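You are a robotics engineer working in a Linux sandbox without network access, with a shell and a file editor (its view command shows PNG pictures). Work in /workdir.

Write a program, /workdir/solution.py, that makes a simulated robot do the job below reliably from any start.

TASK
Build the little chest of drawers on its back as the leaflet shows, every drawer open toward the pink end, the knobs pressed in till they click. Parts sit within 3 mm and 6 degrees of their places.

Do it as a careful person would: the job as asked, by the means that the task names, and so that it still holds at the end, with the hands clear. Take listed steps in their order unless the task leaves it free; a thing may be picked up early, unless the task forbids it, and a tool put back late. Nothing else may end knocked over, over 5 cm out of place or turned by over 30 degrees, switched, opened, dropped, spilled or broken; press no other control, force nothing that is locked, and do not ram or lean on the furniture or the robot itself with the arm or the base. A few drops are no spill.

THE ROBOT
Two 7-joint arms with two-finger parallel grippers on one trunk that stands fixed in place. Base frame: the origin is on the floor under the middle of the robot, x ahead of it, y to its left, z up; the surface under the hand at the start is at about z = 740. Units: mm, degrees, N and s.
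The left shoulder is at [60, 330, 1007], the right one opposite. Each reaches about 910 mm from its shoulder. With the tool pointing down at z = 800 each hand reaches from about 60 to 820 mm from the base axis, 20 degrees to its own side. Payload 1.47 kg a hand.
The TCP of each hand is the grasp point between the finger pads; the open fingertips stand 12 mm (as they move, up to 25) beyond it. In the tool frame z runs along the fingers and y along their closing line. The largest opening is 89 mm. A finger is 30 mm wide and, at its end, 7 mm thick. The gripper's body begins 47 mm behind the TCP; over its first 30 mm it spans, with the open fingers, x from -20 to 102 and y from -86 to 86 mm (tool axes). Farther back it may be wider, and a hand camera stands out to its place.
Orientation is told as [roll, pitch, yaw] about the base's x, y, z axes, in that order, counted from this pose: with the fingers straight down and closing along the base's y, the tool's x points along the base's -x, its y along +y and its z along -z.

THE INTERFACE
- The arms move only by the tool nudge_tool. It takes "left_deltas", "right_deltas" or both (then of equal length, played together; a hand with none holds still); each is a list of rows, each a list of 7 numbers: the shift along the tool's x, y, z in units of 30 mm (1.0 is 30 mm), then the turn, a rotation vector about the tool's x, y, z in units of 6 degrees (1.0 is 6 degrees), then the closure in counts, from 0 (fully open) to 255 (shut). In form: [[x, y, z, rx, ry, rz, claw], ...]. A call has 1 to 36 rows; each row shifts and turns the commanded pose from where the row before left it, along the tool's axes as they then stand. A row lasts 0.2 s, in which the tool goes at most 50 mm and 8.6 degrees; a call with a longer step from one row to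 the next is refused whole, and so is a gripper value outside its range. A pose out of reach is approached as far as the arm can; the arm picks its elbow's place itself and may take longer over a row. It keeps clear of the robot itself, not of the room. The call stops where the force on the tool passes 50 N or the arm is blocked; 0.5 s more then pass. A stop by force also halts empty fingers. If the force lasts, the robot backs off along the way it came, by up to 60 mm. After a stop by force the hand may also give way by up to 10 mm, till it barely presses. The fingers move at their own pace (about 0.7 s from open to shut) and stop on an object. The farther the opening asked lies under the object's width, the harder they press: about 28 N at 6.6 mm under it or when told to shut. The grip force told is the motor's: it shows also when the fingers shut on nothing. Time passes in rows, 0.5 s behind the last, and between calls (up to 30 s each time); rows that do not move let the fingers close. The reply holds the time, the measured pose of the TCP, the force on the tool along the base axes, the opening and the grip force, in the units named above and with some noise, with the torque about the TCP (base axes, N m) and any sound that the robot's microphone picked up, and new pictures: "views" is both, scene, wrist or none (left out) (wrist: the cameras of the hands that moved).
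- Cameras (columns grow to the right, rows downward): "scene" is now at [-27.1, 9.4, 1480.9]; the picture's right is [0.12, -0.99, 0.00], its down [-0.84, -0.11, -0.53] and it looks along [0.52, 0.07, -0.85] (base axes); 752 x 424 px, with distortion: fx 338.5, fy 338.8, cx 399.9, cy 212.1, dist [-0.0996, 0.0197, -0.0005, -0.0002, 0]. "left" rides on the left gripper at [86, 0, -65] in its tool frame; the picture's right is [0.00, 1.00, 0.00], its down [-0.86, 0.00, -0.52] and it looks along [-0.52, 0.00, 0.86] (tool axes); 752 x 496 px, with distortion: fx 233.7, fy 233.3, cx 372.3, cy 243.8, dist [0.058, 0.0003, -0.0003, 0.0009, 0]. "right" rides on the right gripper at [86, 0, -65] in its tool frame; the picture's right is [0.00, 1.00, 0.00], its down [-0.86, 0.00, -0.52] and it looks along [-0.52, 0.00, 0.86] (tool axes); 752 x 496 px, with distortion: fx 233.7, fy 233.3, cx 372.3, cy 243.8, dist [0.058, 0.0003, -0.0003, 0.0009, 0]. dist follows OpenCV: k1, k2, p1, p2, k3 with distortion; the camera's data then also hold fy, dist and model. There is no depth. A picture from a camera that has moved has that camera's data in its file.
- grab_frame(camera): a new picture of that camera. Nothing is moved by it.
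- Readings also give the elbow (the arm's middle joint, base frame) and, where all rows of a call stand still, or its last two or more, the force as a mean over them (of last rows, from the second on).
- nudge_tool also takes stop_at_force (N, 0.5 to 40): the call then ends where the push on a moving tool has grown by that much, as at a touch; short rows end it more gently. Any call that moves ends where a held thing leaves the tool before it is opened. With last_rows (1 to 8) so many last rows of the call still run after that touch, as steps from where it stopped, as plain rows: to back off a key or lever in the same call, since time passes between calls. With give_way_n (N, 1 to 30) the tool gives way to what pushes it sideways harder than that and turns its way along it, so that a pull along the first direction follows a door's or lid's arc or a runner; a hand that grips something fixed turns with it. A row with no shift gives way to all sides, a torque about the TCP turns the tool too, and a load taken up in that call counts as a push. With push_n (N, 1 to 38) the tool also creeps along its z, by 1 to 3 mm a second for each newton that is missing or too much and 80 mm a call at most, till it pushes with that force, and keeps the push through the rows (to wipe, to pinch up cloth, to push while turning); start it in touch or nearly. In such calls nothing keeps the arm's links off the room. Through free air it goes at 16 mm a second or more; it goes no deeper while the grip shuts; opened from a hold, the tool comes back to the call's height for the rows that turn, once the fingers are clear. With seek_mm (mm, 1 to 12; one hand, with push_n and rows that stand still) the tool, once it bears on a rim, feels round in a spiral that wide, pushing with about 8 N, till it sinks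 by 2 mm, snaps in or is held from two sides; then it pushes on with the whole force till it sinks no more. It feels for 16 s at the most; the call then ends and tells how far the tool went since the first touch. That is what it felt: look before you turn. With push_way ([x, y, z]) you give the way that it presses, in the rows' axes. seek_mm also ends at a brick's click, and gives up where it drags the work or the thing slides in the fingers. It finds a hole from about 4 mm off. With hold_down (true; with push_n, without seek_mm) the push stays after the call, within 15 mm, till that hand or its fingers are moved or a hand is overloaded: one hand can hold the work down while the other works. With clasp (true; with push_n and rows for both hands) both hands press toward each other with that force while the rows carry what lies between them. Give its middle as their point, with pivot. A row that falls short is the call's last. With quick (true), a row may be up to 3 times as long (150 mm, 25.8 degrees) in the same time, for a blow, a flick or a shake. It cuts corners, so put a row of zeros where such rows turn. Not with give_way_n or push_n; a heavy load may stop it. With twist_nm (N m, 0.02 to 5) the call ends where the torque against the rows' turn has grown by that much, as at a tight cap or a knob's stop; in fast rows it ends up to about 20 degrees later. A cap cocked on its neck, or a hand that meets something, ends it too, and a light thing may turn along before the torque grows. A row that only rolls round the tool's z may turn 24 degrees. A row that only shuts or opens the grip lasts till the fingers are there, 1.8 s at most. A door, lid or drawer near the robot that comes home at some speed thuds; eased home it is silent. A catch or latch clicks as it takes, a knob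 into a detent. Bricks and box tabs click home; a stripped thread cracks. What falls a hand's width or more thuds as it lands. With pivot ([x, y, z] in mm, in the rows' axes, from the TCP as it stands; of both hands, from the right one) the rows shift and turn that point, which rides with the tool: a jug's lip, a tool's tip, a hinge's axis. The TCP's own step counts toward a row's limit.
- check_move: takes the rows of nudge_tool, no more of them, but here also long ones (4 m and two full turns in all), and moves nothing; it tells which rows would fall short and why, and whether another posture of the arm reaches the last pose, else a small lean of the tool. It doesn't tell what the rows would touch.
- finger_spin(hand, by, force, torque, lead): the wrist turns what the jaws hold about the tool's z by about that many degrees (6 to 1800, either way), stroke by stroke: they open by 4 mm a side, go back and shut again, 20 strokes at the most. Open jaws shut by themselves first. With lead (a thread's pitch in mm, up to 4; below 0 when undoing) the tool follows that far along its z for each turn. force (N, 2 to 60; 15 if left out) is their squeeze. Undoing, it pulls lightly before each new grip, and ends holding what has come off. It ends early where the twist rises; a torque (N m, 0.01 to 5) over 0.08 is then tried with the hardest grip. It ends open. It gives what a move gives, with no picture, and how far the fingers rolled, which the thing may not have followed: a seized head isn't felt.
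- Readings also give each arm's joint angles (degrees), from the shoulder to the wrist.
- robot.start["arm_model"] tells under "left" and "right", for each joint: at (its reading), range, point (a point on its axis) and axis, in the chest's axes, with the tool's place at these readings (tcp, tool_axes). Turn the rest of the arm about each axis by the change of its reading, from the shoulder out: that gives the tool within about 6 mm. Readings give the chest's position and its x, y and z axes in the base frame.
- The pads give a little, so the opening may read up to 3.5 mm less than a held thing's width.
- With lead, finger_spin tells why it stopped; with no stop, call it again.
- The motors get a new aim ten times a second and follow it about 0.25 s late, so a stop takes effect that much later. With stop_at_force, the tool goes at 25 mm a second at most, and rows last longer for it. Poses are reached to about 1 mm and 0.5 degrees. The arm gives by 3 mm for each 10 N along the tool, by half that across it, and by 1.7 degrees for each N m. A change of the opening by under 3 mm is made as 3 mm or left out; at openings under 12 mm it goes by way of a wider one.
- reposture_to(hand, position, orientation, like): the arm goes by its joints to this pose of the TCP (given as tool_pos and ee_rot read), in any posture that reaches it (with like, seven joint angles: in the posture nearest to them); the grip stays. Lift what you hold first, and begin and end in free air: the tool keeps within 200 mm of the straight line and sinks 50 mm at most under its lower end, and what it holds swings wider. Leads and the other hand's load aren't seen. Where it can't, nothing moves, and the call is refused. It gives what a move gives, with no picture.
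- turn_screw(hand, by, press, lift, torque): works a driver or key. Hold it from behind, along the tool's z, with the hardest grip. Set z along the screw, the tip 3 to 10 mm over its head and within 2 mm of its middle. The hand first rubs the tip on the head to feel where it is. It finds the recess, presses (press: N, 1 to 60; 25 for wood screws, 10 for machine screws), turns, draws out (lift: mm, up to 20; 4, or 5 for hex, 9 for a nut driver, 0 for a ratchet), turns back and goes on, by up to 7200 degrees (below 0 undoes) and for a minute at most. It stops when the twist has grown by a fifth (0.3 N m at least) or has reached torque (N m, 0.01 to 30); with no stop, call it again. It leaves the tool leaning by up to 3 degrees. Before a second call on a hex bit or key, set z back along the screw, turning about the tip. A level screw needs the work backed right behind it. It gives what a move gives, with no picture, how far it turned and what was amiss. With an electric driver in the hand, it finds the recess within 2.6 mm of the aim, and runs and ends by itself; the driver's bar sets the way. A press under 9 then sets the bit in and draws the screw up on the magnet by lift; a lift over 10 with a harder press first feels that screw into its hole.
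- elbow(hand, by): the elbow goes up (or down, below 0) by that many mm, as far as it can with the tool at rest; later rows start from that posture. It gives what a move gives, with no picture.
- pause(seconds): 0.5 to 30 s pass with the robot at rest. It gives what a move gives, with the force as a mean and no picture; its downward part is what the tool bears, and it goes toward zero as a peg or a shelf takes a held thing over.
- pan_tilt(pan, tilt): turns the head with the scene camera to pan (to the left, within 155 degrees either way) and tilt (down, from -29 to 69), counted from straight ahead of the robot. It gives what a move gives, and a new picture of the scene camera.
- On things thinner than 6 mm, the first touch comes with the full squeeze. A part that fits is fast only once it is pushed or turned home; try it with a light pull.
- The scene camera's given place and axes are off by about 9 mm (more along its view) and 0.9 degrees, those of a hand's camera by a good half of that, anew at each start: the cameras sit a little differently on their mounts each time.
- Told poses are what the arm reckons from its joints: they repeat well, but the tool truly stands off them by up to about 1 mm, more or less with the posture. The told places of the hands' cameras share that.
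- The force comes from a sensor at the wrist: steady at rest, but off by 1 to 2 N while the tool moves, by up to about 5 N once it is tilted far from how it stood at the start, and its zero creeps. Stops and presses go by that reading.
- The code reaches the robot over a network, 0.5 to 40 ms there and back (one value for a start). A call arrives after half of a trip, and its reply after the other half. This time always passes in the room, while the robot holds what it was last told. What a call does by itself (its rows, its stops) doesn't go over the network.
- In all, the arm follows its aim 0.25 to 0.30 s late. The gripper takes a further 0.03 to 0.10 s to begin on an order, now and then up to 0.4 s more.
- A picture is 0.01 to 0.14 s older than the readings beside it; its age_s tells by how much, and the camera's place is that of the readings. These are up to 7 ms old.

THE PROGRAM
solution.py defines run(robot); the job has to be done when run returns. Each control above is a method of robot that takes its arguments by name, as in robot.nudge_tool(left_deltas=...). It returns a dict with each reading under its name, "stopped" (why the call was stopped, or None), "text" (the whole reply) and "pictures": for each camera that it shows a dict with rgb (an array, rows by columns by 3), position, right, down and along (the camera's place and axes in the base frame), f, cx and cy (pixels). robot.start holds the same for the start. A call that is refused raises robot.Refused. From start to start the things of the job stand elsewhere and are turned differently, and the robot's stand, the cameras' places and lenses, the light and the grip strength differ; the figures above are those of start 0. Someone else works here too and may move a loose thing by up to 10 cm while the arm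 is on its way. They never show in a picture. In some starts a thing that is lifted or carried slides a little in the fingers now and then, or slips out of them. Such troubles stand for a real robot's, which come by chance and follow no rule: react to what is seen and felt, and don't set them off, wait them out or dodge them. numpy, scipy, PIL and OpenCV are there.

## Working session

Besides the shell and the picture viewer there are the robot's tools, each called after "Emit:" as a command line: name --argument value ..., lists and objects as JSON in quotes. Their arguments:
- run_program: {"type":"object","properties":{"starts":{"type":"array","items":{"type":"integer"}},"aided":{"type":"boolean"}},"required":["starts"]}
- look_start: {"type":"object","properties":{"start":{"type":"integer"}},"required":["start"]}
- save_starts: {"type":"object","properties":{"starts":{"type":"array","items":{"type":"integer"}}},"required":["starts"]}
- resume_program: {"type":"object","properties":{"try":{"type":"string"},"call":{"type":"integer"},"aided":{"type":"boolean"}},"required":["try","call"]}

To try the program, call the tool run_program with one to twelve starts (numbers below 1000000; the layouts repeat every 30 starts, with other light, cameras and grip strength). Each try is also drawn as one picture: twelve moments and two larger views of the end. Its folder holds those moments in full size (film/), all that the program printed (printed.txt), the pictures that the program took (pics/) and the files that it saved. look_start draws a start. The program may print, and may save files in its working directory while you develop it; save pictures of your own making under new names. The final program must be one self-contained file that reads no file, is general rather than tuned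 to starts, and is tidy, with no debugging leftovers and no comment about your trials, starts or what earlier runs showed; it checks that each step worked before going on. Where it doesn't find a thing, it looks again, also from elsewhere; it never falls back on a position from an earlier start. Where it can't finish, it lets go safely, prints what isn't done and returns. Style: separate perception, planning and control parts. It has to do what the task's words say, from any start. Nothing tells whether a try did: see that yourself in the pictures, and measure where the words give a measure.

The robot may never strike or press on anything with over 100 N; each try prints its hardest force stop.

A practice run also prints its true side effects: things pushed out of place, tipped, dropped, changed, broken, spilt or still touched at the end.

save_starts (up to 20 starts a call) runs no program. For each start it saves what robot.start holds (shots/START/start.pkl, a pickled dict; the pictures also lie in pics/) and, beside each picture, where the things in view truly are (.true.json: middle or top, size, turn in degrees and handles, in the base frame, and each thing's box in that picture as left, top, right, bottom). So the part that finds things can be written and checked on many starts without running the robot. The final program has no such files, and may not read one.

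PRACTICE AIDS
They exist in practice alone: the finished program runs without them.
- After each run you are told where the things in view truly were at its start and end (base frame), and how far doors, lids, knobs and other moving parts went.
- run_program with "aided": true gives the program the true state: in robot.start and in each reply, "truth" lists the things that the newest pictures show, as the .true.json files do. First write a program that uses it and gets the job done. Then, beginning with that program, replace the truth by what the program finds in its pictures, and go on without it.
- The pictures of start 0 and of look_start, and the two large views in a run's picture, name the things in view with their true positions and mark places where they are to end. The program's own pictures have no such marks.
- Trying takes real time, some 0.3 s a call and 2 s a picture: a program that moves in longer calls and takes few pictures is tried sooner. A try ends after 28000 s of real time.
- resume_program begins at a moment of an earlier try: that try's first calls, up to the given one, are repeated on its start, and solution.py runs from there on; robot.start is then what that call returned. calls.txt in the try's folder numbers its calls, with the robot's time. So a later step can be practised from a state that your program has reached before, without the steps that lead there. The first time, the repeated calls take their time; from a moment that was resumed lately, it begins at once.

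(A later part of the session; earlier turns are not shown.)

```bash
cd /workdir && cat src/40_parts.py src/42_fallen.py
```

```text
# ======================================================================================
# Perception: finding the parts, and calibrating the cameras on them
# ======================================================================================

# How each kind of part can rest: its pose over a spot of the table, and the yaw after which it looks the same.
UPRIGHT, IN_RACK = (shift(z=TABLE), 180), (shift(z=TABLE + RACK_FLOOR), 180)
FLAT = shift(z=TABLE + 1.5) @ turn(x=90) @ shift(z=-DEPTH / 2), 180
RESTS = {
    "back": [UPRIGHT],
    "sleeve": [UPRIGHT],
    "long divider": [IN_RACK, FLAT],
    "cross divider": [IN_RACK, FLAT],
    "drawer": [UPRIGHT, (shift(z=TABLE + 19) @ turn(x=90) @ shift(z=-DEPTH / 2), 180),
               (shift(z=TABLE + 27) @ turn(y=90) @ shift(z=-DEPTH / 2), 180)],
    "knob": [(shift(z=TABLE + KNOB_RADIUS) @ turn(y=-90), 360), (shift(z=TABLE + KNOB_TOP) @ turn(x=180), 1)],
}


def paints_of(kind, colour=None):
    return {"back": ["gold"], "sleeve": ["blue", "board"], "drawer": [colour], "knob": ["brass"]}.get(kind, ["board"])


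def nearest_views(pictures, point, count, radius=0.0):
    """The sharpest pictures among those that show the point, or a place that far beside it."""
    places = point + radius * np.array([(x, y, 0) for x in (-1, 0, 1) for y in (-1, 0, 1)])
    showing = [p for p in pictures if p.shows(places).any()]
    return sorted(showing, key=lambda p: np.linalg.norm(p.eye - point) / p.focal[0])[:count]


def match_silhouette(pictures, shape, paints, frame, reach, yaws, others, cell=None):
    """Slides and turns a resting shape until its silhouette best fills the paint. Gives the pose and a score up to 1."""
    middle = apply(frame, shape.middle)
    cell = cell or min(np.linalg.norm(shape.half) / 20, 2.5)
    turned = [pose(middle) @ turn(z=yaw) @ pose(-middle) @ frame for yaw in yaws]
    span = math.ceil(reach / cell)
    total, weight = (np.zeros((len(turned), 2 * span + 1, 2 * span + 1)) for _ in range(2))
    for picture in pictures:
        rays = np.array([apply(f, shape.pieces) for f in turned]) - picture.eye
        if rays[..., 2].max() > -15:
            continue
        shadows = (picture.eye + rays * ((middle[2] - picture.eye[2]) / rays[..., 2:]) - middle)[..., :2] / cell
        size = math.ceil(np.abs(shadows).max()) + 5
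        if size > 130:
            continue
        points = Grid.around(middle, (size + span) * cell - 1e-6, cell).at(middle[2])
        paint, seen = (m.astype(np.float32) for m in picture.witness(points, paints, picture.open_pixels(others)))
        for k, shadow in enumerate(shadows):
            inside = np.zeros((2 * size + 1, 2 * size + 1), np.uint8)
            for piece in shadow:
                hull = cv2.convexHull(np.round((piece[:, ::-1] + size) * 16).astype(np.int32))
                cv2.fillConvexPoly(inside, hull, 1, cv2.LINE_8, 4)
            ring = cv2.dilate(inside, cv2.getStructuringElement(cv2.MORPH_ELLIPSE, (7, 7))) - inside
            inside, ring = np.float32(inside / inside.sum()), np.float32(ring / ring.sum())
            visible = cv2.matchTemplate(seen, inside, cv2.TM_CCORR)
            total[k] += cv2.matchTemplate(paint, 2 * inside - 0.6 * ring, cv2.TM_CCORR) - visible
            weight[k] += visible
    k, i, j = np.unravel_index(total.argmax(), total.shape)
    return shift((i - span) * cell, (j - span) * cell) @ turned[k], total[k, i, j] / max(weight[k, i, j], 0.7)


def likely_spots(pictures, shape, paints, rest, world, others, count):
    """Places on the table where the pictures agree on the paint, the likeliest first."""
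    size = np.sort(np.abs(rest[:3, :3]) @ shape.half)[1] * 2
    grid = Grid(min(size / 4, 6.0))
    points = grid.at(apply(rest, shape.middle)[2])
    paint, seen = tally(pictures, points, paints, others)
    usable = world.on_table(points) & (world.fixtures.distance(points.reshape(-1, 3)).reshape(seen.shape) > 5)
    width, share = max(2, round(0.8 * size / grid.cell)), (paint / (seen + 0.2)) ** 2
    merit = (ndimage.uniform_filter(share, width) - 0.9 * ndimage.uniform_filter(share, 3 * width)) * usable
    spots = []
    while merit.max() > 0.04 and len(spots) < count:
        spots.append(points.reshape(-1, 3)[merit.argmax()])
        merit[np.linalg.norm(points - spots[-1], axis=2) < 0.9 * size] = 0
    return spots


def search(pictures, shape, paints, rests, world, skip, tries):
    """Poses of a shape that rests on the table and is none of the things known, as (score, pose), the best first."""
    others = world.solids(skip).grown(1.5)
    found = []
    for rest, period in rests:
        radius = np.linalg.norm(shape.half)
        yaws = np.arange(0, period, np.clip(240 / radius, 3, 15))
        for spot in likely_spots(pictures, shape, paints[:1], rest, world, others, tries):
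            frame, views = shift(*(spot - apply(rest, shape.middle))) @ rest, nearest_views(pictures, spot, 4)
            frame, score = match_silhouette(views, shape, paints, frame, 0.6 * radius, yaws, others)
            found.append((score, frame))
    return sorted(found, key=lambda f: -f[0])


def rack_spots(pictures, world, others):
    """Places where boards may stand, those nearest to the kit's other parts first."""
    kit = np.mean([t.middle for t in world.things if t.kind in ("back", "sleeve")], 0)
    spots = likely_spots(pictures, SHAPES["sleeve"], ["board"], IN_RACK[0], world, others, 4)
    return sorted(spots, key=lambda spot: np.linalg.norm(spot - kit))


def top_edges(pictures, spot, others, count, reach=120):
    """Boards that stand in the rack near a spot, found by their bright top edges, the plainest first.

    Each is given as its score and pose under each kind's name; the kinds differ in length and notches."""
    points = Grid.around(spot, reach, 1.0).at(TABLE + RACK_FLOOR + DEPTH)
    layers = []
    for picture in pictures:
        paint, seen = picture.witness(points, ["board", "white"], picture.open_pixels(others))
        light = np.log(sample(picture.smooth, picture.project(points)).sum(2) + 6)
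        sharpness = picture.focal[0] / np.linalg.norm(picture.eye - points[reach, reach])
        layers.append((np.dstack([light, cv2.dilate(paint, np.ones((5, 5))), seen]).astype(np.float32), sharpness ** 2))
    line = np.c_[np.arange(-70, 71), np.zeros(141), np.full(141, DEPTH - 1)]
    kernels = {kind: np.float32(SHAPES[kind].boxes.distance(line) < 0)[:, None] / 118 for kind in DIVIDERS}
    yaws, scores = np.arange(0, 180, 2.0), {kind: [] for kind in DIVIDERS}
    for yaw in yaws:
        total, weight = 0, 0.05
        for layer, trust in layers:
            turned = cv2.warpAffine(layer, cv2.getRotationMatrix2D((reach, reach), -yaw, 1), layer.shape[:2])
            light, paint, seen = np.moveaxis(turned, 2, 0)
            rise = light - np.maximum(np.roll(light, 4, 1), np.roll(light, -4, 1))
            total, weight = total + trust * seen * (2 * np.clip(rise / 0.1, 0, 1) * paint - 1), weight + trust * seen
        for kind, kernel in kernels.items():
            scores[kind].append(cv2.filter2D(np.float32(total / weight), -1, kernel, borderType=cv2.BORDER_CONSTANT))
    scores = {kind: np.array(maps) for kind, maps in scores.items()}
    offsets = points[..., :2] - points[reach, reach, :2]
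    places = np.array([offsets @ rotation((0, 0, yaw))[:2, :2].T for yaw in yaws], np.float32) + points[reach, reach, :2]
    merit, found = np.maximum(*scores.values()), []
    while len(found) < count and merit.max() > 0:
        k, i, j = np.unravel_index(merit.argmax(), merit.shape)
        first = max(i - 10, 0)
        rows = {kind: first + maps[k, first:i + 11, j].argmax() for kind, maps in scores.items()}
        found.append({kind: (scores[kind][k, row, j], flat_pose(*places[k, row, j], TABLE + RACK_FLOOR, yaws[k]))
                      for kind, row in rows.items()})
        local = (places - places[k, i, j]) @ rotation((0, 0, yaws[k]))[:2, :2]
        merit[(np.abs(local) < (100, 15)).all(-1)] = 0
    return found


def find_hole(picture, place, reach):
    """The pixel of a drawer's hole on the level of `place`, within reach of it; None if it isn't plain to see."""
    def patch(centre, radius, cell):
        points = Grid.around(centre, radius, cell).at(place[2])
        return sample(picture.smooth, picture.project(points)).sum(2) + 1, points

    if not picture.shows(place[None])[0] or unit(picture.eye - place)[2] < 0.35:
        return None
    grey, points = patch(place, reach + 6, 0.5)
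    grey = cv2.GaussianBlur(grey, (0, 0), 2.5)
    around = [np.roll(grey, (round(11 * math.cos(a)), round(11 * math.sin(a))), (0, 1)) for a in np.arange(12) * math.pi / 6]
    darkness = (grey / np.min(around, 0))[12:-12, 12:-12]
    if darkness.min() > 0.85:
        return None
    centre = points[12:-12, 12:-12].reshape(-1, 3)[darkness.argmin()]
    for _ in range(3):
        grey, points = patch(centre, 5.5, 0.25)
        radii = np.linalg.norm(points - centre, axis=2)
        face = np.median(grey[(radii > 4.3) & (radii < 5.5)])
        weights = np.clip((face - grey) / max(face - np.median(grey[radii < 2]), 1) * 1.5 - 0.25, 0, 1) * (radii < 4.3)
        if weights.sum() < 40:
            return None
        centre = np.average(points.reshape(-1, 3), 0, weights.ravel())
    return picture.project(centre) if picture.shows(centre[None])[0] else None


def calibrate_on_holes(pictures, drawers):
    """Adjusts the cameras' mounts and the drawers' places until the holes agree in all the pictures."""
    cameras = list(dict.fromkeys(p.camera for p in pictures))
    holes = np.array([apply(d.pose, DEPTH * UP) for d in drawers])
    values = np.zeros(6 * len(cameras) + 2 * len(holes))

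    def unpack(v):
        mounts = {camera: twist(v[6 * k:6 * k + 6]) for k, camera in enumerate(cameras)}
        return mounts, holes + np.pad(v[6 * len(cameras):].reshape(-1, 2), ((0, 0), (0, 1)))

    for reach, tolerances in ((15.0, (8, 3, 1.5)), (4.0, (1, 0.5, 0.4))):
        sightings = [(p, k, find_hole(p, hole, reach)) for p in pictures for k, hole in enumerate(unpack(values)[1])]
        sightings = [s for s in sightings if s[2] is not None]
        if len(sightings) < 4:
            return 0

        def errors(v, sightings=sightings):
            mounts, places = unpack(v)
            return np.concatenate([p.project(places[k], p.told @ mounts[p.camera]) - uv for p, k, uv in sightings])

        for tolerance in tolerances:
            spread = ([5.0] * 3 + [0.6] * 3) * len(cameras) + [20.0] * holes[:, :2].size
            values = minimise(errors, np.full(2 * len(sightings), 10.0), spread, values, tolerance=tolerance)
        for camera, mount in unpack(values)[0].items():
            camera.correction = mount
    for drawer, before, after in zip(drawers, holes, unpack(values)[1]):
        drawer.pose = pose(after - before) @ drawer.pose
    return int((np.abs(errors(values).reshape(-1, 2)).max(1) < 1).sum())

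# ======================================================================================
# Perception: finding a part that has fallen and may lie anyhow
# ======================================================================================


class Witness:
    """What one picture says about a part with these paints, where the things already known don't hide it."""

    def __init__(self, picture, paints, known):
        self.picture = picture
        height, width = picture.rgb.shape[:2]
        pixels = np.stack(np.meshgrid(np.arange(width), np.arange(height)), -1).astype(np.float32)
        self.paint = cv2.GaussianBlur(picture.painted(pixels, paints).astype(np.float32), (0, 0), 0.8)
        coarse = pixels[1::3, 1::3]
        rays = np.array_split(picture.eye + picture.rays(coarse), 40)
        depth = np.concatenate([(known + picture.screens).reach(picture.eye, batch) for batch in rays])
        depth = np.minimum(depth, 3000).reshape(coarse.shape[:2]).astype(np.float32)
        self.depth = cv2.resize(depth, (width, height), interpolation=cv2.INTER_NEAREST)
        self.depth[[0, 1, -2, -1]] = self.depth[:, [0, 1, -2, -1]] = 0

    def _sight(self, points):
        pixels, way = self.picture.project(points), points - self.picture.eye
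        return pixels, (np.linalg.norm(way, axis=-1) < sample(self.depth, pixels)) & (way @ self.picture.frame[:3, 2] > 10)

    def paint_at(self, points):
        """For each point: how surely it has the paint, and whether it is in open view."""
        pixels, seen = self._sight(points)
        return sample(self.paint, pixels) * seen, seen

    def score(self, shape, frames, blur):
        """For each pose of a shape's middle: how well paint fills the shape and edges run along its hull."""
        paint, seen = self.paint_at(apply_each(frames, shape.core - shape.middle))
        points, ways, sides = hull_edges(shape)
        pixels, plain = self._sight(apply_each(frames, points))
        along = unit(self.picture.project(apply_each(frames, points + ways)) - pixels)
        eyes = np.einsum("nji,nj->ni", frames[:, :3, :3], self.picture.eye - frames[:, :3, 3])
        plain &= ((eyes[:, None] - points) * sides > 0).any(2)
        edges = self.picture.edge_strength(pixels, along[..., ::-1] * (1, -1), blur)
        return (2 * paint - seen).mean(1) + 3 * (plain * (edges - 0.15)).mean(1)


@functools.lru_cache(maxsize=None)
def hull_edges(shape):
    """Points on the edges of a shape's hull, from its middle, with their directions and the faces that meet there."""
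    rows = []
    for axis, signs in itertools.product(range(3), itertools.product((-1, 1), repeat=2)):
        way, sides, count = np.eye(3)[axis], np.insert(signs, axis, 0), round(shape.half[axis] / shape.half.sum() * 13)
        rows += [((sides + way * (2 * k + 1 - count) / count) * shape.half, way, sides) for k in range(count)]
    return [np.array(column, float) for column in zip(*rows)]


def painted_space(witnesses, near, reach, cell):
    """Points over the table round a place, and for each the share of the pictures that show the paint there."""
    grid = Grid.around(near, reach, cell)
    points = np.array([grid.at(TABLE + level) for level in np.arange(1.5, 2 * DEPTH, cell)])
    paint, seen = np.sum([witness.paint_at(points) for witness in witnesses], 0)
    return points, paint / np.maximum(seen, 2)


def tumbled_poses(witnesses, shape, near, reach):
    """Poses round a place that a box-like part may have, the likeliest first: many guesses each climb to their best."""
    points, share = painted_space(witnesses, near, reach, 4.0)
    spots, dice, count = points[share > 0.75], np.random.default_rng(0), 8000
    if len(spots) < 10:
        return []
    corners, swing = shape.hull.corners()[0] - shape.middle, math.degrees(1 / np.linalg.norm(shape.half))

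    def rated(frames, blur):
        frames[:, 2, 3] += np.maximum(TABLE - apply_each(frames, corners)[..., 2].min(1), 0)
        return np.concatenate([sum(w.score(shape, batch, blur) for w in witnesses)
                               for batch in np.array_split(frames, len(frames) // 500 + 1)])

    def best_distinct(frames, scores, count, apart):
        frames, kept = frames[np.argsort(-scores)], []
        traits = np.c_[frames[:, :3, 3], np.einsum("nij,j,nkj->nik", frames[:, :3, :3], shape.half / 2,
                                                   frames[:, :3, :3]).reshape(-1, 9)]
        free = np.ones(len(frames), bool)
        while free.any() and len(kept) < count:
            kept.append(free.argmax())
            free &= np.linalg.norm(traits - traits[kept[-1]], axis=1) > apart
        return frames[kept]

    tilts = dice.normal(0, 1, (count, 3)) * dice.choice((2.0, 12.0, 40.0), (count, 1))
    frames = twists(np.c_[dice.choice(spots, count), tilts]) @ twists(np.outer(dice.uniform(0, 360, count), np.eye(6)[5]))
    frames[:, :3, :3] = frames[:, :3, :3] @ dice.choice(QUARTER_TURNS, count)
    scores = rated(frames, 4.0)
    for count, tries, step, blur in ((300, 5, 7.0, 4.0), (120, 10, 3.5, 2.5), (40, 25, 1.8, 1.2), (12, 40, 0.8, 0.0)):
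        frames = best_distinct(frames, scores, count, 2 * step + 2)
        scores, rows = rated(frames, blur), np.arange(len(frames))
        for _ in range(10):
            steps = dice.normal(0, step, (tries * len(frames), 6)) * dice.choice((0, 0.4, 1.2), (tries * len(frames), 6))
            guesses = np.tile(frames, (tries, 1, 1)) @ twists(steps * np.repeat((1, swing), 3))
            options = np.r_[scores, rated(guesses, blur)].reshape(tries + 1, -1)
            frames = np.r_[frames, guesses].reshape(tries + 1, -1, 4, 4)[options.argmax(0), rows]
            scores = options.max(0)
    return list(best_distinct(frames, scores, 5, 4) @ pose(-shape.middle))


def knob_poses(witnesses, near, reach):
    """Rough resting poses for a knob round a place, on the table or on top of something."""
    points, share = painted_space(witnesses, near, reach, 2.5)
    merit, frames = ndimage.uniform_filter(share ** 2, 4), []
    while merit.max() > 0.3 and len(frames) < 8:
        centre = points.reshape(-1, 3)[merit.argmax()]
        around = np.linalg.norm(points - centre, axis=-1)
        centre = np.average(points[around < 14], 0, share[around < 14] ** 4)
        level = centre[2] - TABLE - KNOB_RADIUS
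        level = next((known for known in (0, FLOOR + DEPTH) if abs(level - known) < 4), max(level, 0))
        frames += [shift(*centre[:2], level) @ rest for rest, _ in RESTS["knob"]]
        merit[around < 22] = 0
    return frames


def levelled(frame, shape):
    """The pose set exactly on the table, if one of the shape's faces lies about there."""
    axis = np.abs(frame[2, :3]).argmax()
    normal, middle = frame[:3, axis] * np.sign(frame[2, axis]), apply(frame, shape.middle)
    if normal[2] < math.cos(math.radians(2)) or middle[2] - shape.half[axis] > TABLE + 1.3:
        return frame
    axes = rotation(np.degrees(np.cross(normal, UP))) @ frame[:3, :3]
    return pose((*middle[:2], TABLE + shape.half[axis]), axes) @ pose(-shape.middle)
```

```bash
cd /workdir && cat src/45_tracking.py src/50_motion_planning.py
```

```text
# ======================================================================================
# Perception: keeping track of the parts
# ======================================================================================


def spun(frame, shape, axis):
    """The pose turned half round one of its own axes, about the shape's middle."""
    return frame @ pose(shape.middle) @ turn(*(180 * np.eye(3)[axis])) @ pose(-shape.middle)


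def face_unevenness(pictures, frame, side, screens):
    """How unevenly lit a drawer's big face is in its best view: an open side is uneven. None without such a view."""
    grid = np.stack(np.meshgrid(np.arange(-22, 23, 2.0), [19.0 * side], np.arange(8, 53, 2.0)), -1).reshape(-1, 3)
    points, middle = apply(frame, grid), apply(frame, grid.mean(0))
    sizes = [side * frame[:3, 1] @ (p.eye - middle) * p.focal[0] / ((p.eye - middle) ** 2).sum() for p in pictures]
    for k in np.argsort(sizes)[::-1]:
        if sizes[k] > 0.13 and pictures[k].shows(points, screens).all():
            light = np.log(sample(pictures[k].smooth, pictures[k].project(points)).sum(1) + 6)
            light = cv2.blur(light.reshape(23, 23), (3, 3)).ravel()
            plane = np.c_[np.ones(len(grid)), grid[:, ::2]]
            return float(np.std(light - plane @ np.linalg.lstsq(plane, light, rcond=None)[0]))
    return None


def shows_hole(pictures, frame):
    """Whether the drawer's face that should have the hole has it; None if no picture looks at that face."""
    angles = np.arange(8) * math.pi / 4
    ring = np.c_[np.cos(angles), np.sin(angles), np.zeros(8)]
    spots = np.array([(x, y, DEPTH) for x in (-1.5, 0, 1.5) for y in (-1.5, 0, 1.5)])
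    face = apply(frame, DEPTH * UP)
    sizes = [frame[:3, 2] @ (p.eye - face) * p.focal[0] / ((p.eye - face) ** 2).sum() * p.shows(face[None])[0]
             for p in pictures]
    if max(sizes, default=0) < 0.3:
        return None
    picture = pictures[int(np.argmax(sizes))]

    def light(points):
        return sample(picture.smooth, picture.project(apply(frame, points))).sum(-1)

    return bool((light(spots) / light(spots[:, None] + 6 * ring).min(1)).min() < 0.85)


class Tracker:
    """Keeps the world's things in line with the pictures."""

    def __init__(self, world):
        self.world = world

    def _mates(self, thing):
        """The things that move with this one."""
        return [thing] if thing.place is None else self.world.chest

    def _screens(self, thing, frame):
        """What may hide a thing that has this pose."""
        middle, screens = apply(frame, thing.shape.middle), Boxes()
        for mate in self._mates(thing):
            if mate is not thing:
                screens += mate.shape.boxes.moved(frame @ inverse(thing.pose) @ mate.pose)
        above = middle[2] - 3 if thing.kind == "knob" else -math.inf
        return (screens + self.world.solids(self._mates(thing), near=middle, above=above)).grown(-0.2)

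    def _fit(self, thing, frame, pictures, wide=1.0):
        """Slides and turns a pose, at its height, to where the pictures show the thing. Also how well they agree."""
        shape, screens = thing.shape, self._screens(thing, frame)
        views = nearest_views(pictures, apply(frame, shape.middle), 4, 0.7 * shape.half[1])
        if thing.kind == "knob":
            lying = abs(frame[2, 2]) < 0.5
            for reach, yaws, cell in ((6 * wide, range(0, 360, 12), 0.6), (2, range(-10, 11, 2), 0.3)):
                frame, score = match_silhouette(views[:3], shape, ["brass"], frame, reach, yaws if lying else [0], screens, cell)
            return frame, score
        swing = wide * min(5.0, 170 / np.linalg.norm(shape.half))
        ranges = {0: (3 * wide, 0.75 * wide), 1: (3 * wide, 0.75 * wide), 5: (swing, swing / 4)}
        if thing.kind in DIVIDERS and frame[2, 2] > 0.99:
            pivot, spread = frame, (3, 3, 0.01, 2, 0, 3)
        else:
            pivot, spread = pose(apply(frame, shape.middle)), (3, 3, 0.01, 0, 0, 3)
        return fit_pose(views, shape, search_pose(views, shape, frame, pivot, ranges, screens), pivot, spread, screens)

    def _fit_freely(self, thing, frame, witnesses):
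        """Refines a pose in all six ways. Also gives how well edges and paint agree with it."""
        pictures, shape, screens = [w.picture for w in witnesses], thing.shape, self._screens(thing, frame)
        if thing.kind == "knob":
            return self._fit(thing, frame, pictures)
        frame, merit = fit_pose(pictures, shape, self._turned_right(thing, frame, pictures),
                                pose(apply(frame, shape.middle)), [3] * 6, screens)
        paint, seen = np.sum([w.paint_at(apply(frame, shape.core)) for w in witnesses], (0, 2))
        return levelled(frame, shape), merit * paint / max(seen, 0.4 * len(shape.core))

    def _turned_right(self, thing, frame, pictures):
        """Of the poses with the same silhouette, the one that the details show; in doubt, the nearest to the last."""
        shape, screens = thing.shape, self.world.solids([thing], coarse=True).grown(2)
        options = [frame, spun(frame, shape, 2)]
        options += [spun(option, shape, 1) for option in options]

        def merit(option):
            nearness = -gap(option, thing.pose)[1] / 1000
            if thing.kind == "drawer":
                mouth, bottom = (face_unevenness(pictures, option, side, screens) for side in (-1, 1))
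                holes = [shows_hole(pictures, option), shows_hole(pictures, spun(option, shape, 1))]
                votes = [0 if u is None else np.clip((u - 0.065) / 0.03, -1, 1) for u in (mouth, bottom)]
                votes += [0 if h is None else 2 * h - 1 for h in holes]
                return np.dot(votes, (1, -1, 1, -1)) + nearness
            if thing.kind in DIVIDERS:
                views = nearest_views(pictures, apply(frame, shape.middle), 3, 20)
                outlines = [Outline(p, shape, option, self._screens(thing, option)) for p in views]
                return sum(o.strength(option[None])[0] - 0.2 * len(o.points) for o in outlines if len(o.points)) + nearness
            return option[2, 2] + nearness

        return frame if thing.kind == "knob" else max(options, key=merit)

    def _moved(self, thing, frame):
        """Takes over a new pose; what is built together moves together."""
        motion = frame @ inverse(thing.pose)
        if gap(frame, thing.pose)[0] > 8:
            thing.missed = []
        for part in self._mates(thing):
            part.pose, part.lost = rigid(motion @ part.pose), False

    def _looks(self, thing):
        """The shape and the paints by which a thing's silhouette is known."""
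        if thing.place is None or thing.kind == "back":
            return thing.shape, paints_of(thing.kind, thing.colour)
        return Shape(thing.shape.hull, []), ["blue", "board", "gold"] + list(ROWS)

    def follow(self, thing, pictures):
        """Refines the pose of a thing that should be about where it was. Tells whether it is there."""
        frame, merit = self._fit(thing, thing.pose, pictures)
        if merit < 0.75 and thing.kind != "knob":
            rough, score = match_silhouette(nearest_views(pictures, thing.middle, 3), *self._looks(thing), thing.pose, 14,
                                            np.arange(-12, 13, 3), self.world.solids(self._mates(thing)).grown(1.5))
            if score > 0.2:
                frame, merit = max((frame, merit), self._fit(thing, rough, pictures), key=lambda fit: fit[1])
        if merit < (0.3 if thing.kind == "knob" else 0.42):
            return False
        lying = thing.kind in DIVIDERS and abs(frame[2, 2]) < 0.8
        self._moved(thing, self._turned_right(thing, frame, pictures) if thing.kind == "drawer" or lying else frame)
        return True

    def candidates(self, thing, pictures, rests=None, tries=4):
        """Rough poses of a lost thing as it may rest on the table, as (score, pose), the best first."""
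        if thing.place is not None:
            rests = [(shift(z=TABLE + thing.place[2, 3]), 180)]
        found = search(pictures, *self._looks(thing), rests or RESTS[thing.kind], self.world, self._mates(thing), tries)
        others = self.world.solids(self._mates(thing), coarse=True)
        return [(score, frame) for score, frame in found
                if score > 0.15 and others.distance(apply(frame, [thing.shape.middle]))[0] > 0]

    def seek(self, thing, pictures, rests=None):
        """Searches the whole table for a lost thing. Tells whether it was found."""
        fits = [(score, *self._fit(thing, frame, pictures, 1.4)) for score, frame in self.candidates(thing, pictures, rests)[:4]]
        fits = [fit for fit in fits if fit[2] > (0.3 if thing.kind == "knob" else 0.45)]
        if fits:
            frame = max(fits, key=lambda fit: fit[2] * math.sqrt(fit[0]))[1]
            self._moved(thing, self._turned_right(thing, frame, pictures) if thing.place is None else
                        min(frame, spun(frame, thing.shape, 2), key=lambda option: gap(option, thing.pose)[1]))
        return bool(fits)

    def seek_anyhow(self, thing, pictures, near, reach):
        """Searches round a place for a loose part, however it lies. Tells whether it was found."""
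        known = self.world.solids([thing]).grown(-0.3)
        witnesses = [Witness(p, paints_of(thing.kind, thing.colour), known) for p in pictures]
        frames = knob_poses(witnesses, near, reach) if thing.kind == "knob" else \
            tumbled_poses(witnesses, thing.shape, near, reach)
        seats = {tuple(place[:2, 3]): self.world.seat(place) for place in self.world.places_for(thing)}
        frames += [frame for frame in [*seats.values(), thing.pose] if np.linalg.norm((frame[:3, 3] - near)[:2]) < reach]
        frames += [self._fit(thing, frame, pictures, 1.4)[0] for _, frame in self.candidates(thing, pictures, tries=2)[:2]]
        frame, merit = max((self._fit_freely(thing, frame, witnesses) for frame in frames), key=lambda fit: fit[1],
                           default=(None, 0))
        if merit > 0.4:
            self._moved(thing, frame)
        return merit > 0.4

    def seek_in_rack(self, dividers, pictures):
        """Finds these dividers side by side in their rack. Tells whether all of them were found."""
        others, best = self.world.solids(dividers).grown(1.5), (0.55 * len(dividers), None)
        for spot in rack_spots(pictures, self.world, others):
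            boards = top_edges(nearest_views(pictures, spot, 3), spot, others, len(dividers))
            for order in itertools.permutations(boards, len(dividers)):
                scores, frames = zip(*(board[thing.kind] for board, thing in zip(order, dividers)))
                if all(abs(wrap(yaw_of(frame) - yaw_of(frames[0]), 180)) < 7 for frame in frames):
                    best = max(best, (sum(scores), frames), key=lambda option: option[0])
            if best[0] > 0.75 * len(dividers):
                break
        for thing, frame in zip(dividers, best[1] or ()):
            self._moved(thing, frame)
        return best[1] is not None and all([self.follow(thing, pictures) for thing in dividers])

    def glimpse(self, thing, pictures):
        """Places a standing thing roughly, by its silhouette alone."""
        for score, frame in self.candidates(thing, pictures, [UPRIGHT], 3)[:1]:
            if score > 0.3:
                self._moved(thing, frame)

    def follow_chest(self, pictures):
        """Refines the chest's pose, and then where the dividers stand in their play. Tells whether it is there."""
        if not self.follow(self.world.base, pictures):
            return False
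        for part in self.world.chest:
            if part.kind in DIVIDERS:
                screens, seat = self.world.solids([part], near=part.middle).grown(-0.2), self.world.seat(part.place)
                part.pose = fit_pose(pictures, part.shape, seat, seat, (0, 0.3, 0, 0, 0, 0.25), screens)[0]
        return True

    def opening_for(self, thing, place, picture):
        """The seat of a part, moved to the middle of the opening that it has to go through."""
        seat = self.world.seat(place)
        if thing.kind == "knob":
            top = seat[:3, 3] - KNOB_COLLAR * UP
            drawer = min((t for t in self.world.chest if t.kind == "drawer"), key=lambda t: np.linalg.norm(t.middle - top))
            pixel = find_hole(picture, top, 3)
            if pixel is not None and picture.shows(top[None], thing.shape.boxes.grown(2).moved(thing.pose))[0]:
                drawer.pose = pose(picture.on_level(pixel, top[2])[0] - apply(drawer.pose, DEPTH * UP)) @ drawer.pose
            return pose(apply(drawer.pose, (DEPTH + KNOB_COLLAR) * UP), seat[:3, :3])
        if thing.kind == "drawer":
            for part in self.world.chest:
                home = self.world.seat(part.place)
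                if part.kind in DIVIDERS and abs(apply(inverse(home), seat[:3, 3])[1]) < 35:
                    offset = apply(inverse(part.pose), seat[:3, 3])[1] - apply(inverse(home), seat[:3, 3])[1]
                    seat = pose(-offset / 2 * home[:3, 1]) @ seat
            seat = seat @ shift(x=math.copysign(0.2, place[0, 3]))
        return seat

    def height_over_seat(self, thing, pictures):
        """Fits a part that has been let go in the chest. Gives how high it stands; None if it isn't seen there."""
        seat = self.world.seat(thing.place)
        if thing.kind == "knob":
            others = self.world.solids([thing], above=seat[2, 3])
            return 0.0 if match_silhouette(pictures, thing.shape, ["brass"], seat, 3, [0], others, 0.5)[1] > 0.15 else None
        screens, fits = self.world.solids([thing], near=thing.middle).grown(-0.2), []
        for height in (0, 4, 8, 12, 16, 20):
            fits.append(fit_pose(pictures, thing.shape, raised(seat, height), seat, (0.4, 0.4, 30, 0.1, 0.1, 0.5), screens))
            if fits[-1][1] > 0.7:
                break
        frame, merit = max(fits, key=lambda fit: fit[1])
        return frame[2, 3] - seat[2, 3] if merit > 0.35 else None

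    def held_pose(self, thing, picture, opening):
        """Where a held thing truly is, as it may have slid or swung between the pads; where it was, if that is unclear."""
        if thing.kind == "knob":
            frame, score = match_silhouette([picture], thing.shape, ["brass"], thing.pose, 7, [0], Boxes(), 0.25)
            return frame if score > 0.45 else thing.pose
        screens = self.world.solids([thing], near=thing.middle).grown(-0.2)
        pivot = picture.tool @ shift(z=fingertip(opening) - 9)
        start = search_pose([picture], thing.shape, thing.pose, pivot, {0: (1.5, 0.5), 1: (1.5, 0.5)}, screens)
        frame, merit = fit_pose([picture], thing.shape, start, pivot, (1, 1, 0.2, 0.4, 0.6, 0.3), screens, thing.pose)
        if merit < 0.7:
            start = search_pose([picture], thing.shape, frame, pivot, {0: (9, 1), 2: (12, 1), 4: (12, 1)}, screens)
            other = fit_pose([picture], thing.shape, start, pivot, (2, 1, 2, 0.4, 2, 0.3), screens)
            if other[1] > merit + 0.12:
                frame, merit = other
        return frame if merit > 0.3 else thing.pose

# ======================================================================================
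# Planning: room for the hand and the arm, postures, and routes between them
# ======================================================================================

HAND_DOWN = np.diag([-1.0, 1.0, -1.0])


def tool_down(x, y, z, yaw):
    return flat_pose(x, y, z, yaw) @ pose(axes=HAND_DOWN)


def backed(tool, distance):
    return tool @ shift(z=-distance)


def vantage(point, yaw, height, slant):
    """The tool's pose at that height over the table for a picture of a point, seen with that slope from upright."""
    return tool_down(point[0], point[1], TABLE + height, yaw) @ shift(x=slant * (height + 35) - 86)


def posture_cost(joints):
    """Prefers a raised elbow and joints well inside their ranges."""
    def beyond(values, limit):
        return np.maximum(values - limit, 0)

    q = joints.T
    return ((q[2] / 60) ** 2 + (beyond(np.abs(q[0]), 70) / 40) ** 2 + (beyond(np.abs(q[6]), 135) / 15) ** 2
            + (beyond(np.abs(q[4]), 140) / 20) ** 2 + (beyond(-q[5], 60) / 20) ** 2 + (beyond(q[5], 125) / 20) ** 2
            + (beyond(q[3], 150) / 15) ** 2 + (beyond(-q[3], -50) / 20) ** 2 + (beyond(-q[1], 45) / 25) ** 2)


class MotionPlanner:
    """Answers where a hand fits, how its arm can stand there, and how it gets there.

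    `parking` holds each arm's joint angles for waiting; stances are planned with the other arm waiting there."""

    def __init__(self, world, hands):
        self.world, self.hands = world, hands
        self.parking = {}

    def room_for(self, shape, frame, skip=(), clutter=True):
        """How far a shape at that pose keeps from everything but the table and the things skipped."""
        points = apply(frame, shape.skin)
        if points[:, 2].min() < TABLE - 0.5:
            return points[:, 2].min() - TABLE
        near = [t for t in self.world.things
                if t not in skip and not t.lost and np.linalg.norm(t.middle - frame[:3, 3]) < 260]
        room = self.world.distance(points, self.world.solids(skip, near=frame[:3, 3]), clutter).min()
        if near:
            room = min(room, shape.boxes.moved(frame).distance(np.concatenate([t.skin for t in near])).min())
        return room

    def room_for_hand(self, tools, opening, skip=(), clutter=True):
        return min(self.room_for(hand_shape(round(opening)), tool, skip, clutter) for tool in tools)

    def other(self, hand):
        return self.hands[1 - self.hands.index(hand)]

    @staticmethod
    def _outline(hand, tools, opening, cargo):
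        """Points on the hand and its cargo for each of the tool's poses."""
        points = hand_shape(round(opening)).skin[::5]
        if cargo is not None:
            points = np.vstack([points, apply(cargo[1], cargo[0].shape.hull.surface(30.0))])
        return apply_each(tools, points)

    def room_for_arm(self, hand, joints, opening, cargo=None, whole=False):
        """For rows of joint angles: the arm's distance from the room and the robot; if `whole`, the hand's too."""
        tools, balls = hand.arm.body(joints)
        radii = ARM_BALLS[:, 4]
        outline = self._outline(hand, tools, opening, cargo)
        solids = self.world.solids([h.load for h in self.hands] + [cargo and cargo[0]], coarse=True)
        room = (np.minimum(self.world.distance(balls, solids), balls[:, :, 2] - TABLE) - radii).min(1)
        if whole:
            room = np.minimum(room, np.minimum(self.world.distance(outline, solids), outline[:, :, 2] - TABLE).min(1))

        def apart(points, sizes, others, other_sizes):
            distances = np.linalg.norm(points[:, :, None] - others[:, None], axis=3)
            return (distances - np.reshape(sizes, (-1, 1)) - other_sizes).min((1, 2))

        other = self.other(hand)
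        other_tool, other_balls = other.arm.body(other.joints if whole else self.parking.get(other, other.joints))
        other_hand = hand_shape(round(other.opening)).boxes.moved(other_tool[0]) + STAND
        if other.load is not None:
            other_hand += other.load.shape.hull.moved(other_tool[0] @ other.grip)
        rooms = [room, apart(balls, radii, other_balls, radii), apart(outline, 0, other_balls, radii),
                 apart(outline, 0, balls[:, :7], radii[:7]), apart(balls[:, 8:], radii[8:], balls[:, :2], radii[:2]),
                 other_hand.distance(outline.reshape(-1, 3)).reshape(len(tools), -1).min(1),
                 (other_hand.distance(balls[:, 2:].reshape(-1, 3)).reshape(len(tools), -1) - radii[2:]).min(1)]
        return np.min(rooms, 0)

    def stance(self, hand, tools, opening=WIDEST, cargo=None):
        """The best posture at the first pose from which the arm goes straight on to the others, and its cost."""
        if np.linalg.norm(tools[-1][:3, 3] - hand.arm.shoulder) > 920:
            return None, math.inf
        options = [hand.arm.postures(tool) for tool in tools]
        if not all(len(o) for o in options):
            return None, math.inf
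        first = options[0][np.argsort(posture_cost(options[0]))[:160:2]]
        cost, current = np.zeros(len(first)), first
        for others in [first] + options[1:]:
            jumps = np.linalg.norm(current[:, None] - others[None], axis=2)
            current = others[jumps.argmin(1)]
            room = self.room_for_arm(hand, current, opening, cargo)
            cost = np.maximum(cost, posture_cost(current) + (np.maximum(50 - room, 0) / 18) ** 2)
            cost[(room < 10) | (jumps.min(1) > 70)] = math.inf
        best = np.argmin(cost + np.linalg.norm(first - hand.joints, axis=1) / 400)
        return (first[best], cost[best]) if cost[best] < 12 else (None, math.inf)

    def lookout(self, hand, point, yaw, height, slant):
        """The tool's pose nearest to that vantage which the arm reaches with ease; None if there is none."""
        for share, swing in itertools.product(np.arange(0, 0.6, 0.06), (0, 25, -25)):
            tool = vantage(point + share * (hand.arm.shoulder - point), yaw + swing, height, slant)
            if self.room_for_hand([tool], WIDEST) > 30 and self.stance(hand, [tool])[1] < 3:
                return tool
        return None

    def toucher(self, point):
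        """The hand and the tool's pose for touching a point from above with the shut fingertips."""
        tools = [tool_down(*point, yaw) @ shift(z=-fingertip(0)) for yaw in range(0, 360, 30)]
        return min(itertools.product(self.hands, tools), key=lambda option: self.stance(
            option[0], [raised(option[1], 60), option[1]], 0)[1] + max(20 - self.room_for_hand([raised(option[1], 20)], 0), 0))

    def route(self, hand, goal, attempt=0):
        """Postures that lead the arm by its joints to the goal, clear of everything; None if none is found."""
        start, cargo = hand.joints, hand.cargo
        ends = self.room_for_arm(hand, np.array([start, goal]), hand.opening, cargo, True)

        def steps(a, b, size):
            return np.linspace(a, b, int(np.abs(b - a).max() / size) + 2)

        def free(stops):
            path = np.concatenate([steps(a, b, 4.0) for a, b in zip(stops, stops[1:])])
            away = [np.abs(path - end).max(1) for end in (start, goal)]
            needed = np.min([np.full(len(path), 22.0)] + [e - 3 + 0.5 * a for e, a in zip(ends, away)], 0)
            return (self.room_for_arm(hand, path, hand.opening, cargo, True) > needed).all()

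        def lifted(joints, height):
            options = hand.arm.postures(raised(hand.arm.body(joints)[0][0], height))
            return options[np.linalg.norm(options - joints, axis=1).argmin()] if len(options) else joints

        def candidates():
            yield []
            for height in (60, 140):
                yield [lifted((start + goal) / 2, height)]
                yield [lifted(start, height), lifted(goal, height)]
            dice = np.random.default_rng(attempt)
            low, high = hand.arm.limits[:, 0] + 12, hand.arm.limits[:, 1] - 12
            for k in range(150):
                middle = np.clip((start + goal) / 2 + dice.normal(0, 12 + k / 5, 7), low, high)
                yield [lifted(start, 60), middle, lifted(goal, 60)] if k % 2 else [middle]

        for vias in itertools.islice(candidates(), attempt, None):
            stops = [start] + vias + [goal]
            if free(stops):
                return [q for a, b in zip(stops, stops[1:]) for q in steps(a, b, 100.0)[1:]]
        return None
```

```bash
cd /workdir && cat src/60_move_planning.py
```

```text
# ======================================================================================
# Planning: grips, the places in the chest, and which hand takes what where
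# ======================================================================================

HOVER = 60.0     # a hand arrives this far before a grip


class Grip:
    """The tool's pose in a part's axes, the width between the pads, and the opening to go in with.

    `short` is how far over its seat the part has to be let go; None if the grip only serves to move it about."""

    def __init__(self, tool, width, opening, cost=0.0, short=None):
        self.tool, self.width, self.opening, self.cost, self.short = tool, width, opening, cost, short


def pinch(point, yaw, width, depth, lean=0.0):
    """The tool's pose when the fingertips reach that deep past a point."""
    return tool_down(*point, yaw) @ turn(y=lean) @ shift(z=depth - fingertip(width))


def centred(held, meant):
    """A part's pose in the tool's axes once the pads have shut on it: they square it and push it to their middle."""
    slip = held @ inverse(meant)
    squared = turn(y=rotation_vector(slip)[1]) @ meant
    return shift(*(apply(slip, (0, 0, 15)) - apply(squared @ inverse(meant), (0, 0, 15))) * (1, 0, 1)) @ squared


def sleeve_grips():
    for quarter, along, yaw in itertools.product((0, 90, 180, 270), (0, -28, 28), (0, 180)):
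        point = along, 60.0 if quarter % 180 else 65.6, DEPTH
        yield Grip(turn(z=quarter) @ pinch(point, yaw, 4.9, 24), 4.9, 26, abs(along) / 20, 0)


def divider_grips(places):
    for along, yaw in itertools.product(places, (0, 180)):
        yield Grip(pinch((along, 0, DEPTH), yaw, 3, 17), 3, 22, 0, 0)


def drawer_grips():
    """From above by its sides; or by its bottom and the rim of its open side, where the sides are not free."""
    for yaw, aside, opening in itertools.product((90, -90), (0, -9, 9), (70, 62)):
        yield Grip(pinch((0, aside, DEPTH), yaw, 54, 15), 54, opening, abs(aside) / 9 + (70 - opening) / 8, 17)
    for yaw, aside in itertools.product((0, 180), (-16, 16)):
        yield Grip(pinch((aside, 0, DEPTH), yaw, 38, 15), 38, 48, 5, 17)


def box_grips(shape):
    """Grips from every side across a part's hull, each near one end so that the other hand has room."""
    for axes in QUARTER_TURNS:
        length, width, height = 2 * np.abs(axes.T) @ shape.half
        depths = (15,) if height > 15 else (height + 0.2, height + 6)
        for side, depth in itertools.product((1, -1), depths if width < 65 else ()):
            tool = pose(shape.middle, axes) @ shift(side * min(length / 2 - 13, 40), 0, depth - height / 2 - fingertip(width))
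            yield Grip(tool, width, max(width + 12, 22), 1 + (depth < 5))


def knob_grips():
    """For a knob that lies with its x axis up, or stands on its head. The first two let a level hand build it in."""
    def low_pinch(rest, yaw, width, middle, lean, inset):
        reach = (rest[2, 3] - TABLE - 1 - inset * math.sin(math.radians(abs(lean)))) / math.cos(math.radians(lean))
        corner = shift(np.sign(lean) * (15 - inset), 0, reach - fingertip(width))
        return pose(axes=rest[:3, :3].T) @ tool_down(middle, 0, 0, yaw) @ turn(y=lean) @ corner

    (lying, _), (standing, _) = RESTS["knob"]
    for opening, cost in ((28, 0), (21, 1.5)):
        yield Grip(low_pinch(lying, 0, 14, 0, -7, 23.5), 14, opening, cost, 0)
    for yaw, side in itertools.product((0, 90, 180, 270), (1, -1)):
        width, middle = (22, 6.5) if yaw % 180 else (14, 0)
        for lean, inset in ((2, 15), (12, 4), (28, 5), (42, 4.5)):
            cost = 1 + lean / 20 + (width - 14) / 3
            yield Grip(low_pinch(lying, yaw, width, middle, side * lean, inset), width, width + 8, cost)
        yield Grip(low_pinch(standing, yaw, 14, 0, side * 42, 4.5), 14, 24, 4)


GRIPS = {"sleeve": list(sleeve_grips()), "long divider": list(divider_grips((0,))),
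         "cross divider": list(divider_grips((-21, 21))), "drawer": list(drawer_grips()), "knob": list(knob_grips())}
FITTING = {kind: [grip for grip in grips if grip.short is not None] for kind, grips in GRIPS.items()}
for _kind in ("sleeve", "drawer", *DIVIDERS):
    GRIPS[_kind] += box_grips(SHAPES[_kind])


@functools.lru_cache(maxsize=None)
def go_together(first, second):
    """Whether one hand can come for a part with the second grip, and the other then leave it from the first."""
    if first.tool[:3, 2] @ second.tool[:3, 2] > 0.5:
        return False
    giver, taker = hand_shape(round(first.opening)), hand_shape(round(second.opening))
    between = [inverse(backed(first.tool, a)) @ backed(second.tool, b) for a, b in ((0, 0), (0, 30), (30, 0))]
    return all(giver.boxes.distance(apply(frame, taker.skin)).min() > 9 for frame in between)


def rests_for_relay(thing):
    """How a part can be left on the table, over its origin. A knob that stands on its head is left to topple."""
    if thing.kind == "knob" and thing.pose[2, 2] < -0.8:
        return [shift(z=TABLE + 12) @ turn(x, y) @ turn(x=180) for x, y in ((65, 0), (-65, 0), (0, 65), (0, -65))]
    return [] if thing.kind in DIVIDERS else [RESTS[thing.kind][0][0]]


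class Move:
    """A hand takes a thing with a grip and builds it in at `place`, or sets it down at `spot`.

    With a `second` grip, the spot is in the air, and the other hand takes the thing over there."""

    def __init__(self, cost, thing, hand, grip, place=None, spot=None, second=None):
        self.cost, self.thing, self.hand, self.grip = cost, thing, hand, grip
        self.place, self.spot, self.second = place, spot, second


class MovePlanner:
    """Chooses the next move."""

    def __init__(self, world, motion):
        self.world, self.motion = world, motion
        self._stances = {}

    def _stance_cost(self, hand, first, last, opening):
        """The cost of the arm's posture for going from one pose to the other; poses within a few mm share it."""
        key = hand.side, tuple(np.round(np.r_[first[:3], last[:3]] / (0.05, 0.05, 0.05, 5)).ravel())
        if key not in self._stances:
            self._stances[key] = self.motion.stance(hand, [first, last], opening)[1]
        return self._stances[key]

    def _takes(self, thing, frame, grips, hands=None, daring=False):
        """The cost of each hand and grip that can take the thing from that pose, or leave it there.

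        The clutter is known only roughly, and errs on the large side: if `daring`, fingers may feel their way into it."""
        costs = {}
        for grip in grips:
            tool = frame @ grip.tool
            if tool[2, 2] > -0.5:
                continue
            tools, cost = [tool, backed(tool, 25)], grip.cost + 6 * thing.missed.count(grip)
            room = self.motion.room_for_hand(tools, grip.opening, [thing])
            if daring and room <= 1:
                cost += 10 - max(room, -20) / 2
                room = self.motion.room_for_hand(tools, grip.opening, [thing], clutter=False)
            for hand in (hands or self.motion.hands) if room > 1 else ():
                more = self._stance_cost(hand, backed(tool, HOVER), tool, grip.opening) + (max(7 - room, 0) / 3) ** 2
                if more < math.inf:
                    costs[hand, grip] = cost + more
        return costs

    def _build_cost(self, thing, hand, grip, place):
        tool = raised(self.world.seat(place) @ grip.tool, grip.short)
        skip = [thing] + (self.world.chest if thing.kind != "knob" else [])
        room = self.motion.room_for_hand([tool], grip.width + 8, skip)
        if room < 2:
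            return math.inf
        return self._stance_cost(hand, raised(tool, ENTRY[thing.kind] + 40), tool, grip.width) + (max(4 - room, 0) / 1.5) ** 2

    def _knob_outlook(self, thing, places):
        """For each free hole: the least cost of the holes that are left once it has its knob."""
        holes = sorted({tuple(place[:2, 3]) for place in places})
        grip, ways = FITTING["knob"][0], {hole: [] for hole in holes}
        knobs = {hole: thing.shape.skin + self.world.seat(shift(*hole, places[0][2, 3]))[:3, 3] for hole in holes}
        for place in places:
            cost = min(self._build_cost(thing, hand, grip, place) for hand in self.motion.hands)
            fingers = hand_shape(grip.width + 8).boxes.moved(self.world.seat(place) @ grip.tool)
            barred_by = {hole for hole in holes if fingers.distance(knobs[hole]).min() < 4}
            ways[tuple(place[:2, 3])].append((min(cost, 50), barred_by))

        @functools.lru_cache(maxsize=None)
        def rest(filled):
            return min((min([cost for cost, barred_by in ways[hole] if not barred_by & filled] + [50])
                        + rest(filled | {hole}) for hole in holes if hole not in filled), default=0)

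        return {hole: rest(frozenset([hole])) for hole in holes}

    def _builder(self, thing):
        """A function that gives the cost and the best place for building the part in with a hand and a grip."""
        places = self.world.places_for(thing)
        outlook = self._knob_outlook(thing, places) if thing.kind == "knob" else {}
        least = min(outlook.values(), default=0)

        @functools.lru_cache(maxsize=None)
        def best(hand, grip):
            options = [(self._build_cost(thing, hand, grip, place) + outlook.get(tuple(place[:2, 3]), 0) - least, place)
                       for place in (places if grip.short is not None else ())]
            return min(options, key=lambda option: option[0], default=(math.inf, None))

        return best

    def _spots(self, thing):
        """Points of clear table that both hands reach, the best first."""
        points = Grid(25.0).at(TABLE + 5).reshape(-1, 3)
        radius = np.linalg.norm(thing.shape.half[:2])
        points = points[self.world.on_table(points, radius + 60)]
        room = self.world.distance(points, self.world.solids([thing], coarse=True)) - radius
        reach = np.max([np.linalg.norm((points - hand.arm.shoulder)[:, :2], axis=1) for hand in self.motion.hands], 0)
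        merit = np.minimum(room, 60) - np.maximum(reach - 600, 0) / 3 - 1000 * (room < 12)
        for _ in range(8):
            point = points[merit.argmax()]
            if merit.max() > -500:
                yield point * (1, 1, 0)
            merit[np.linalg.norm(points - point, axis=1) < 55] = -1000

    def _relay(self, thing, builder, takes):
        """The best move to a spot of the table from which the thing can be built in; None if there is none."""
        takes = sorted(takes.items(), key=lambda take: take[1])[:6]
        fitting = [grip for grip in FITTING[thing.kind] if grip.cost < 1]
        rests, best = rests_for_relay(thing), None
        for rank, point in enumerate(self._spots(thing) if takes and rests else ()):
            for rest, yaw in itertools.product(rests, range(0, 360, 45)):
                spot = flat_pose(*point, yaw) @ rest
                onward = 0 if len(rests) > 1 else min((cost + builder(*key)[0] for key, cost in
                                                       self._takes(thing, spot, fitting).items()), default=math.inf)
                for (hand, grip), cost in takes:
                    cost += 5 + onward + rank / 2
                    if cost < (best.cost if best else math.inf):
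                        cost += self._takes(thing, spot, [grip], [hand]).get((hand, grip), math.inf)
                        if cost < (best.cost if best else math.inf):
                            best = Move(cost, thing, hand, grip, spot=spot)
            if best and best.cost < takes[0][1] + 9 + 2 * rank:
                break
        return best

    def _meeting(self, thing, giver, first, second):
        """The cost and the pose in the air at which a part can pass from one grip to the other."""
        taker, ways = self.motion.other(giver), (first.tool[:3, 2], second.tool[:3, 2])
        across = unit(ways[0] - ways[1])
        down = unit(ways[0] + ways[1]) if ways[0] @ ways[1] > -0.9 else -first.tool[:3, 0]
        toward = unit(taker.arm.shoulder - giver.arm.shoulder)
        axes = np.array([toward, -UP, np.cross(toward, -UP)]).T @ np.array([across, down, np.cross(across, down)])
        best = math.inf, None
        for depth, pitch, yaw, height in itertools.product((190, 120), (0, -35, -70, 30), (0, 30, -30), (150, 220)):
            frame = flat_pose(self.world.extent[0] + depth, 0, TABLE + height, yaw) @ turn(y=pitch) @ pose(axes=axes)
            frame, cost = frame @ pose(-thing.shape.middle), 0
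            for hand, grip in ((giver, first), (taker, second)):
                tool = frame @ grip.tool
                if cost < best[0]:
                    cost += self._stance_cost(hand, backed(tool, HOVER), tool, grip.opening)
                    cost += math.inf if self.motion.room_for_hand([tool], grip.opening, [thing]) < 25 else 0
            if cost < best[0] and self.motion.room_for(thing.shape, frame, [thing]) > 25:
                best = cost, frame
            if best[0] < 2:
                break
        return best

    def _handover(self, thing, builder, takes):
        """The best move that passes the thing to the other hand, to be built in or passed back; None if there is none."""
        def passes(giver, first, grips):
            return [(builder(self.motion.other(giver), second)[0] + second.cost, second)
                    for second in grips if go_together(first, second)]

        options, fitting = [], [grip for grip in FITTING[thing.kind] if grip.cost < 1]
        for (hand, grip), cost in sorted(takes.items(), key=lambda take: take[1])[:6] if thing.kind != "knob" else ():
            for more, second in passes(hand, grip, GRIPS[thing.kind]):
                back = min((rest for rest, _ in passes(self.motion.other(hand), second, fitting)), default=math.inf)
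                options.append((cost + 7 + min(more, back + second.cost + 7), hand, grip, second))
        best = None
        for cost, hand, grip, second in sorted(options, key=lambda option: option[0])[:12]:
            if cost + 2 < (best.cost if best else math.inf):
                more, spot = self._meeting(thing, hand, grip, second)
                if cost + more < (best.cost if best else math.inf):
                    best = Move(cost + more, thing, hand, grip, spot=spot, second=second)
        return best

    @staticmethod
    def _cheapest(moves):
        return min((move for move in moves if move and move.cost < math.inf), key=lambda move: move.cost, default=None)

    def next_move(self, things):
        """The best move for one of these parts: straight into the chest if one can go there. None if there is none."""
        self._stances = {key: cost for key, cost in self._stances.items() if cost < math.inf}
        builders, moves = {}, []
        for thing in things:
            builder = builders[str(thing)] = builders.get(str(thing)) or self._builder(thing)
            for (hand, grip), cost in self._takes(thing, thing.pose, FITTING[thing.kind], daring=True).items():
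                more, place = builder(hand, grip)
                moves.append(Move(cost + more, thing, hand, grip, place=place))
        for thing in things:
            best = self._cheapest(moves)
            if best is None or best.cost > (9 if best.place is not None else 20):
                takes = self._takes(thing, thing.pose, GRIPS[thing.kind], daring=True)
                moves += [way(thing, builders[str(thing)], takes) for way in (self._relay, self._handover)]
        return self._cheapest(moves)

    def onward(self, thing, hand, grip):
        """The best move for a part that is in the hand; None if there is none."""
        builder = self._builder(thing)
        cost, place = builder(hand, grip)
        if cost < math.inf:
            return Move(cost, thing, hand, grip, place=place)
        return self._cheapest(way(thing, builder, {(hand, grip): 0}) for way in (self._relay, self._handover))

    def putting_away(self, thing, hand, grip):
        """A move that leaves a held part on clear table, about as it is held; None if there is none."""
        upright = pose(axes=tool_down(0, 0, 0, 0)[:3, :3] @ grip.tool[:3, :3].T)
        for point, yaw in itertools.product(self._spots(thing), range(0, 360, 45)):
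            spot = flat_pose(*point, yaw) @ upright @ pose(-thing.shape.middle)
            lowest = min(apply(spot, thing.shape.skin)[:, 2].min(),
                         apply(spot @ grip.tool, hand_shape(round(grip.opening)).skin)[:, 2].min())
            if self._takes(thing, raised(spot, TABLE - lowest), [grip], [hand]):
                return Move(0, thing, hand, grip, spot=raised(spot, TABLE - lowest))
        return None
```

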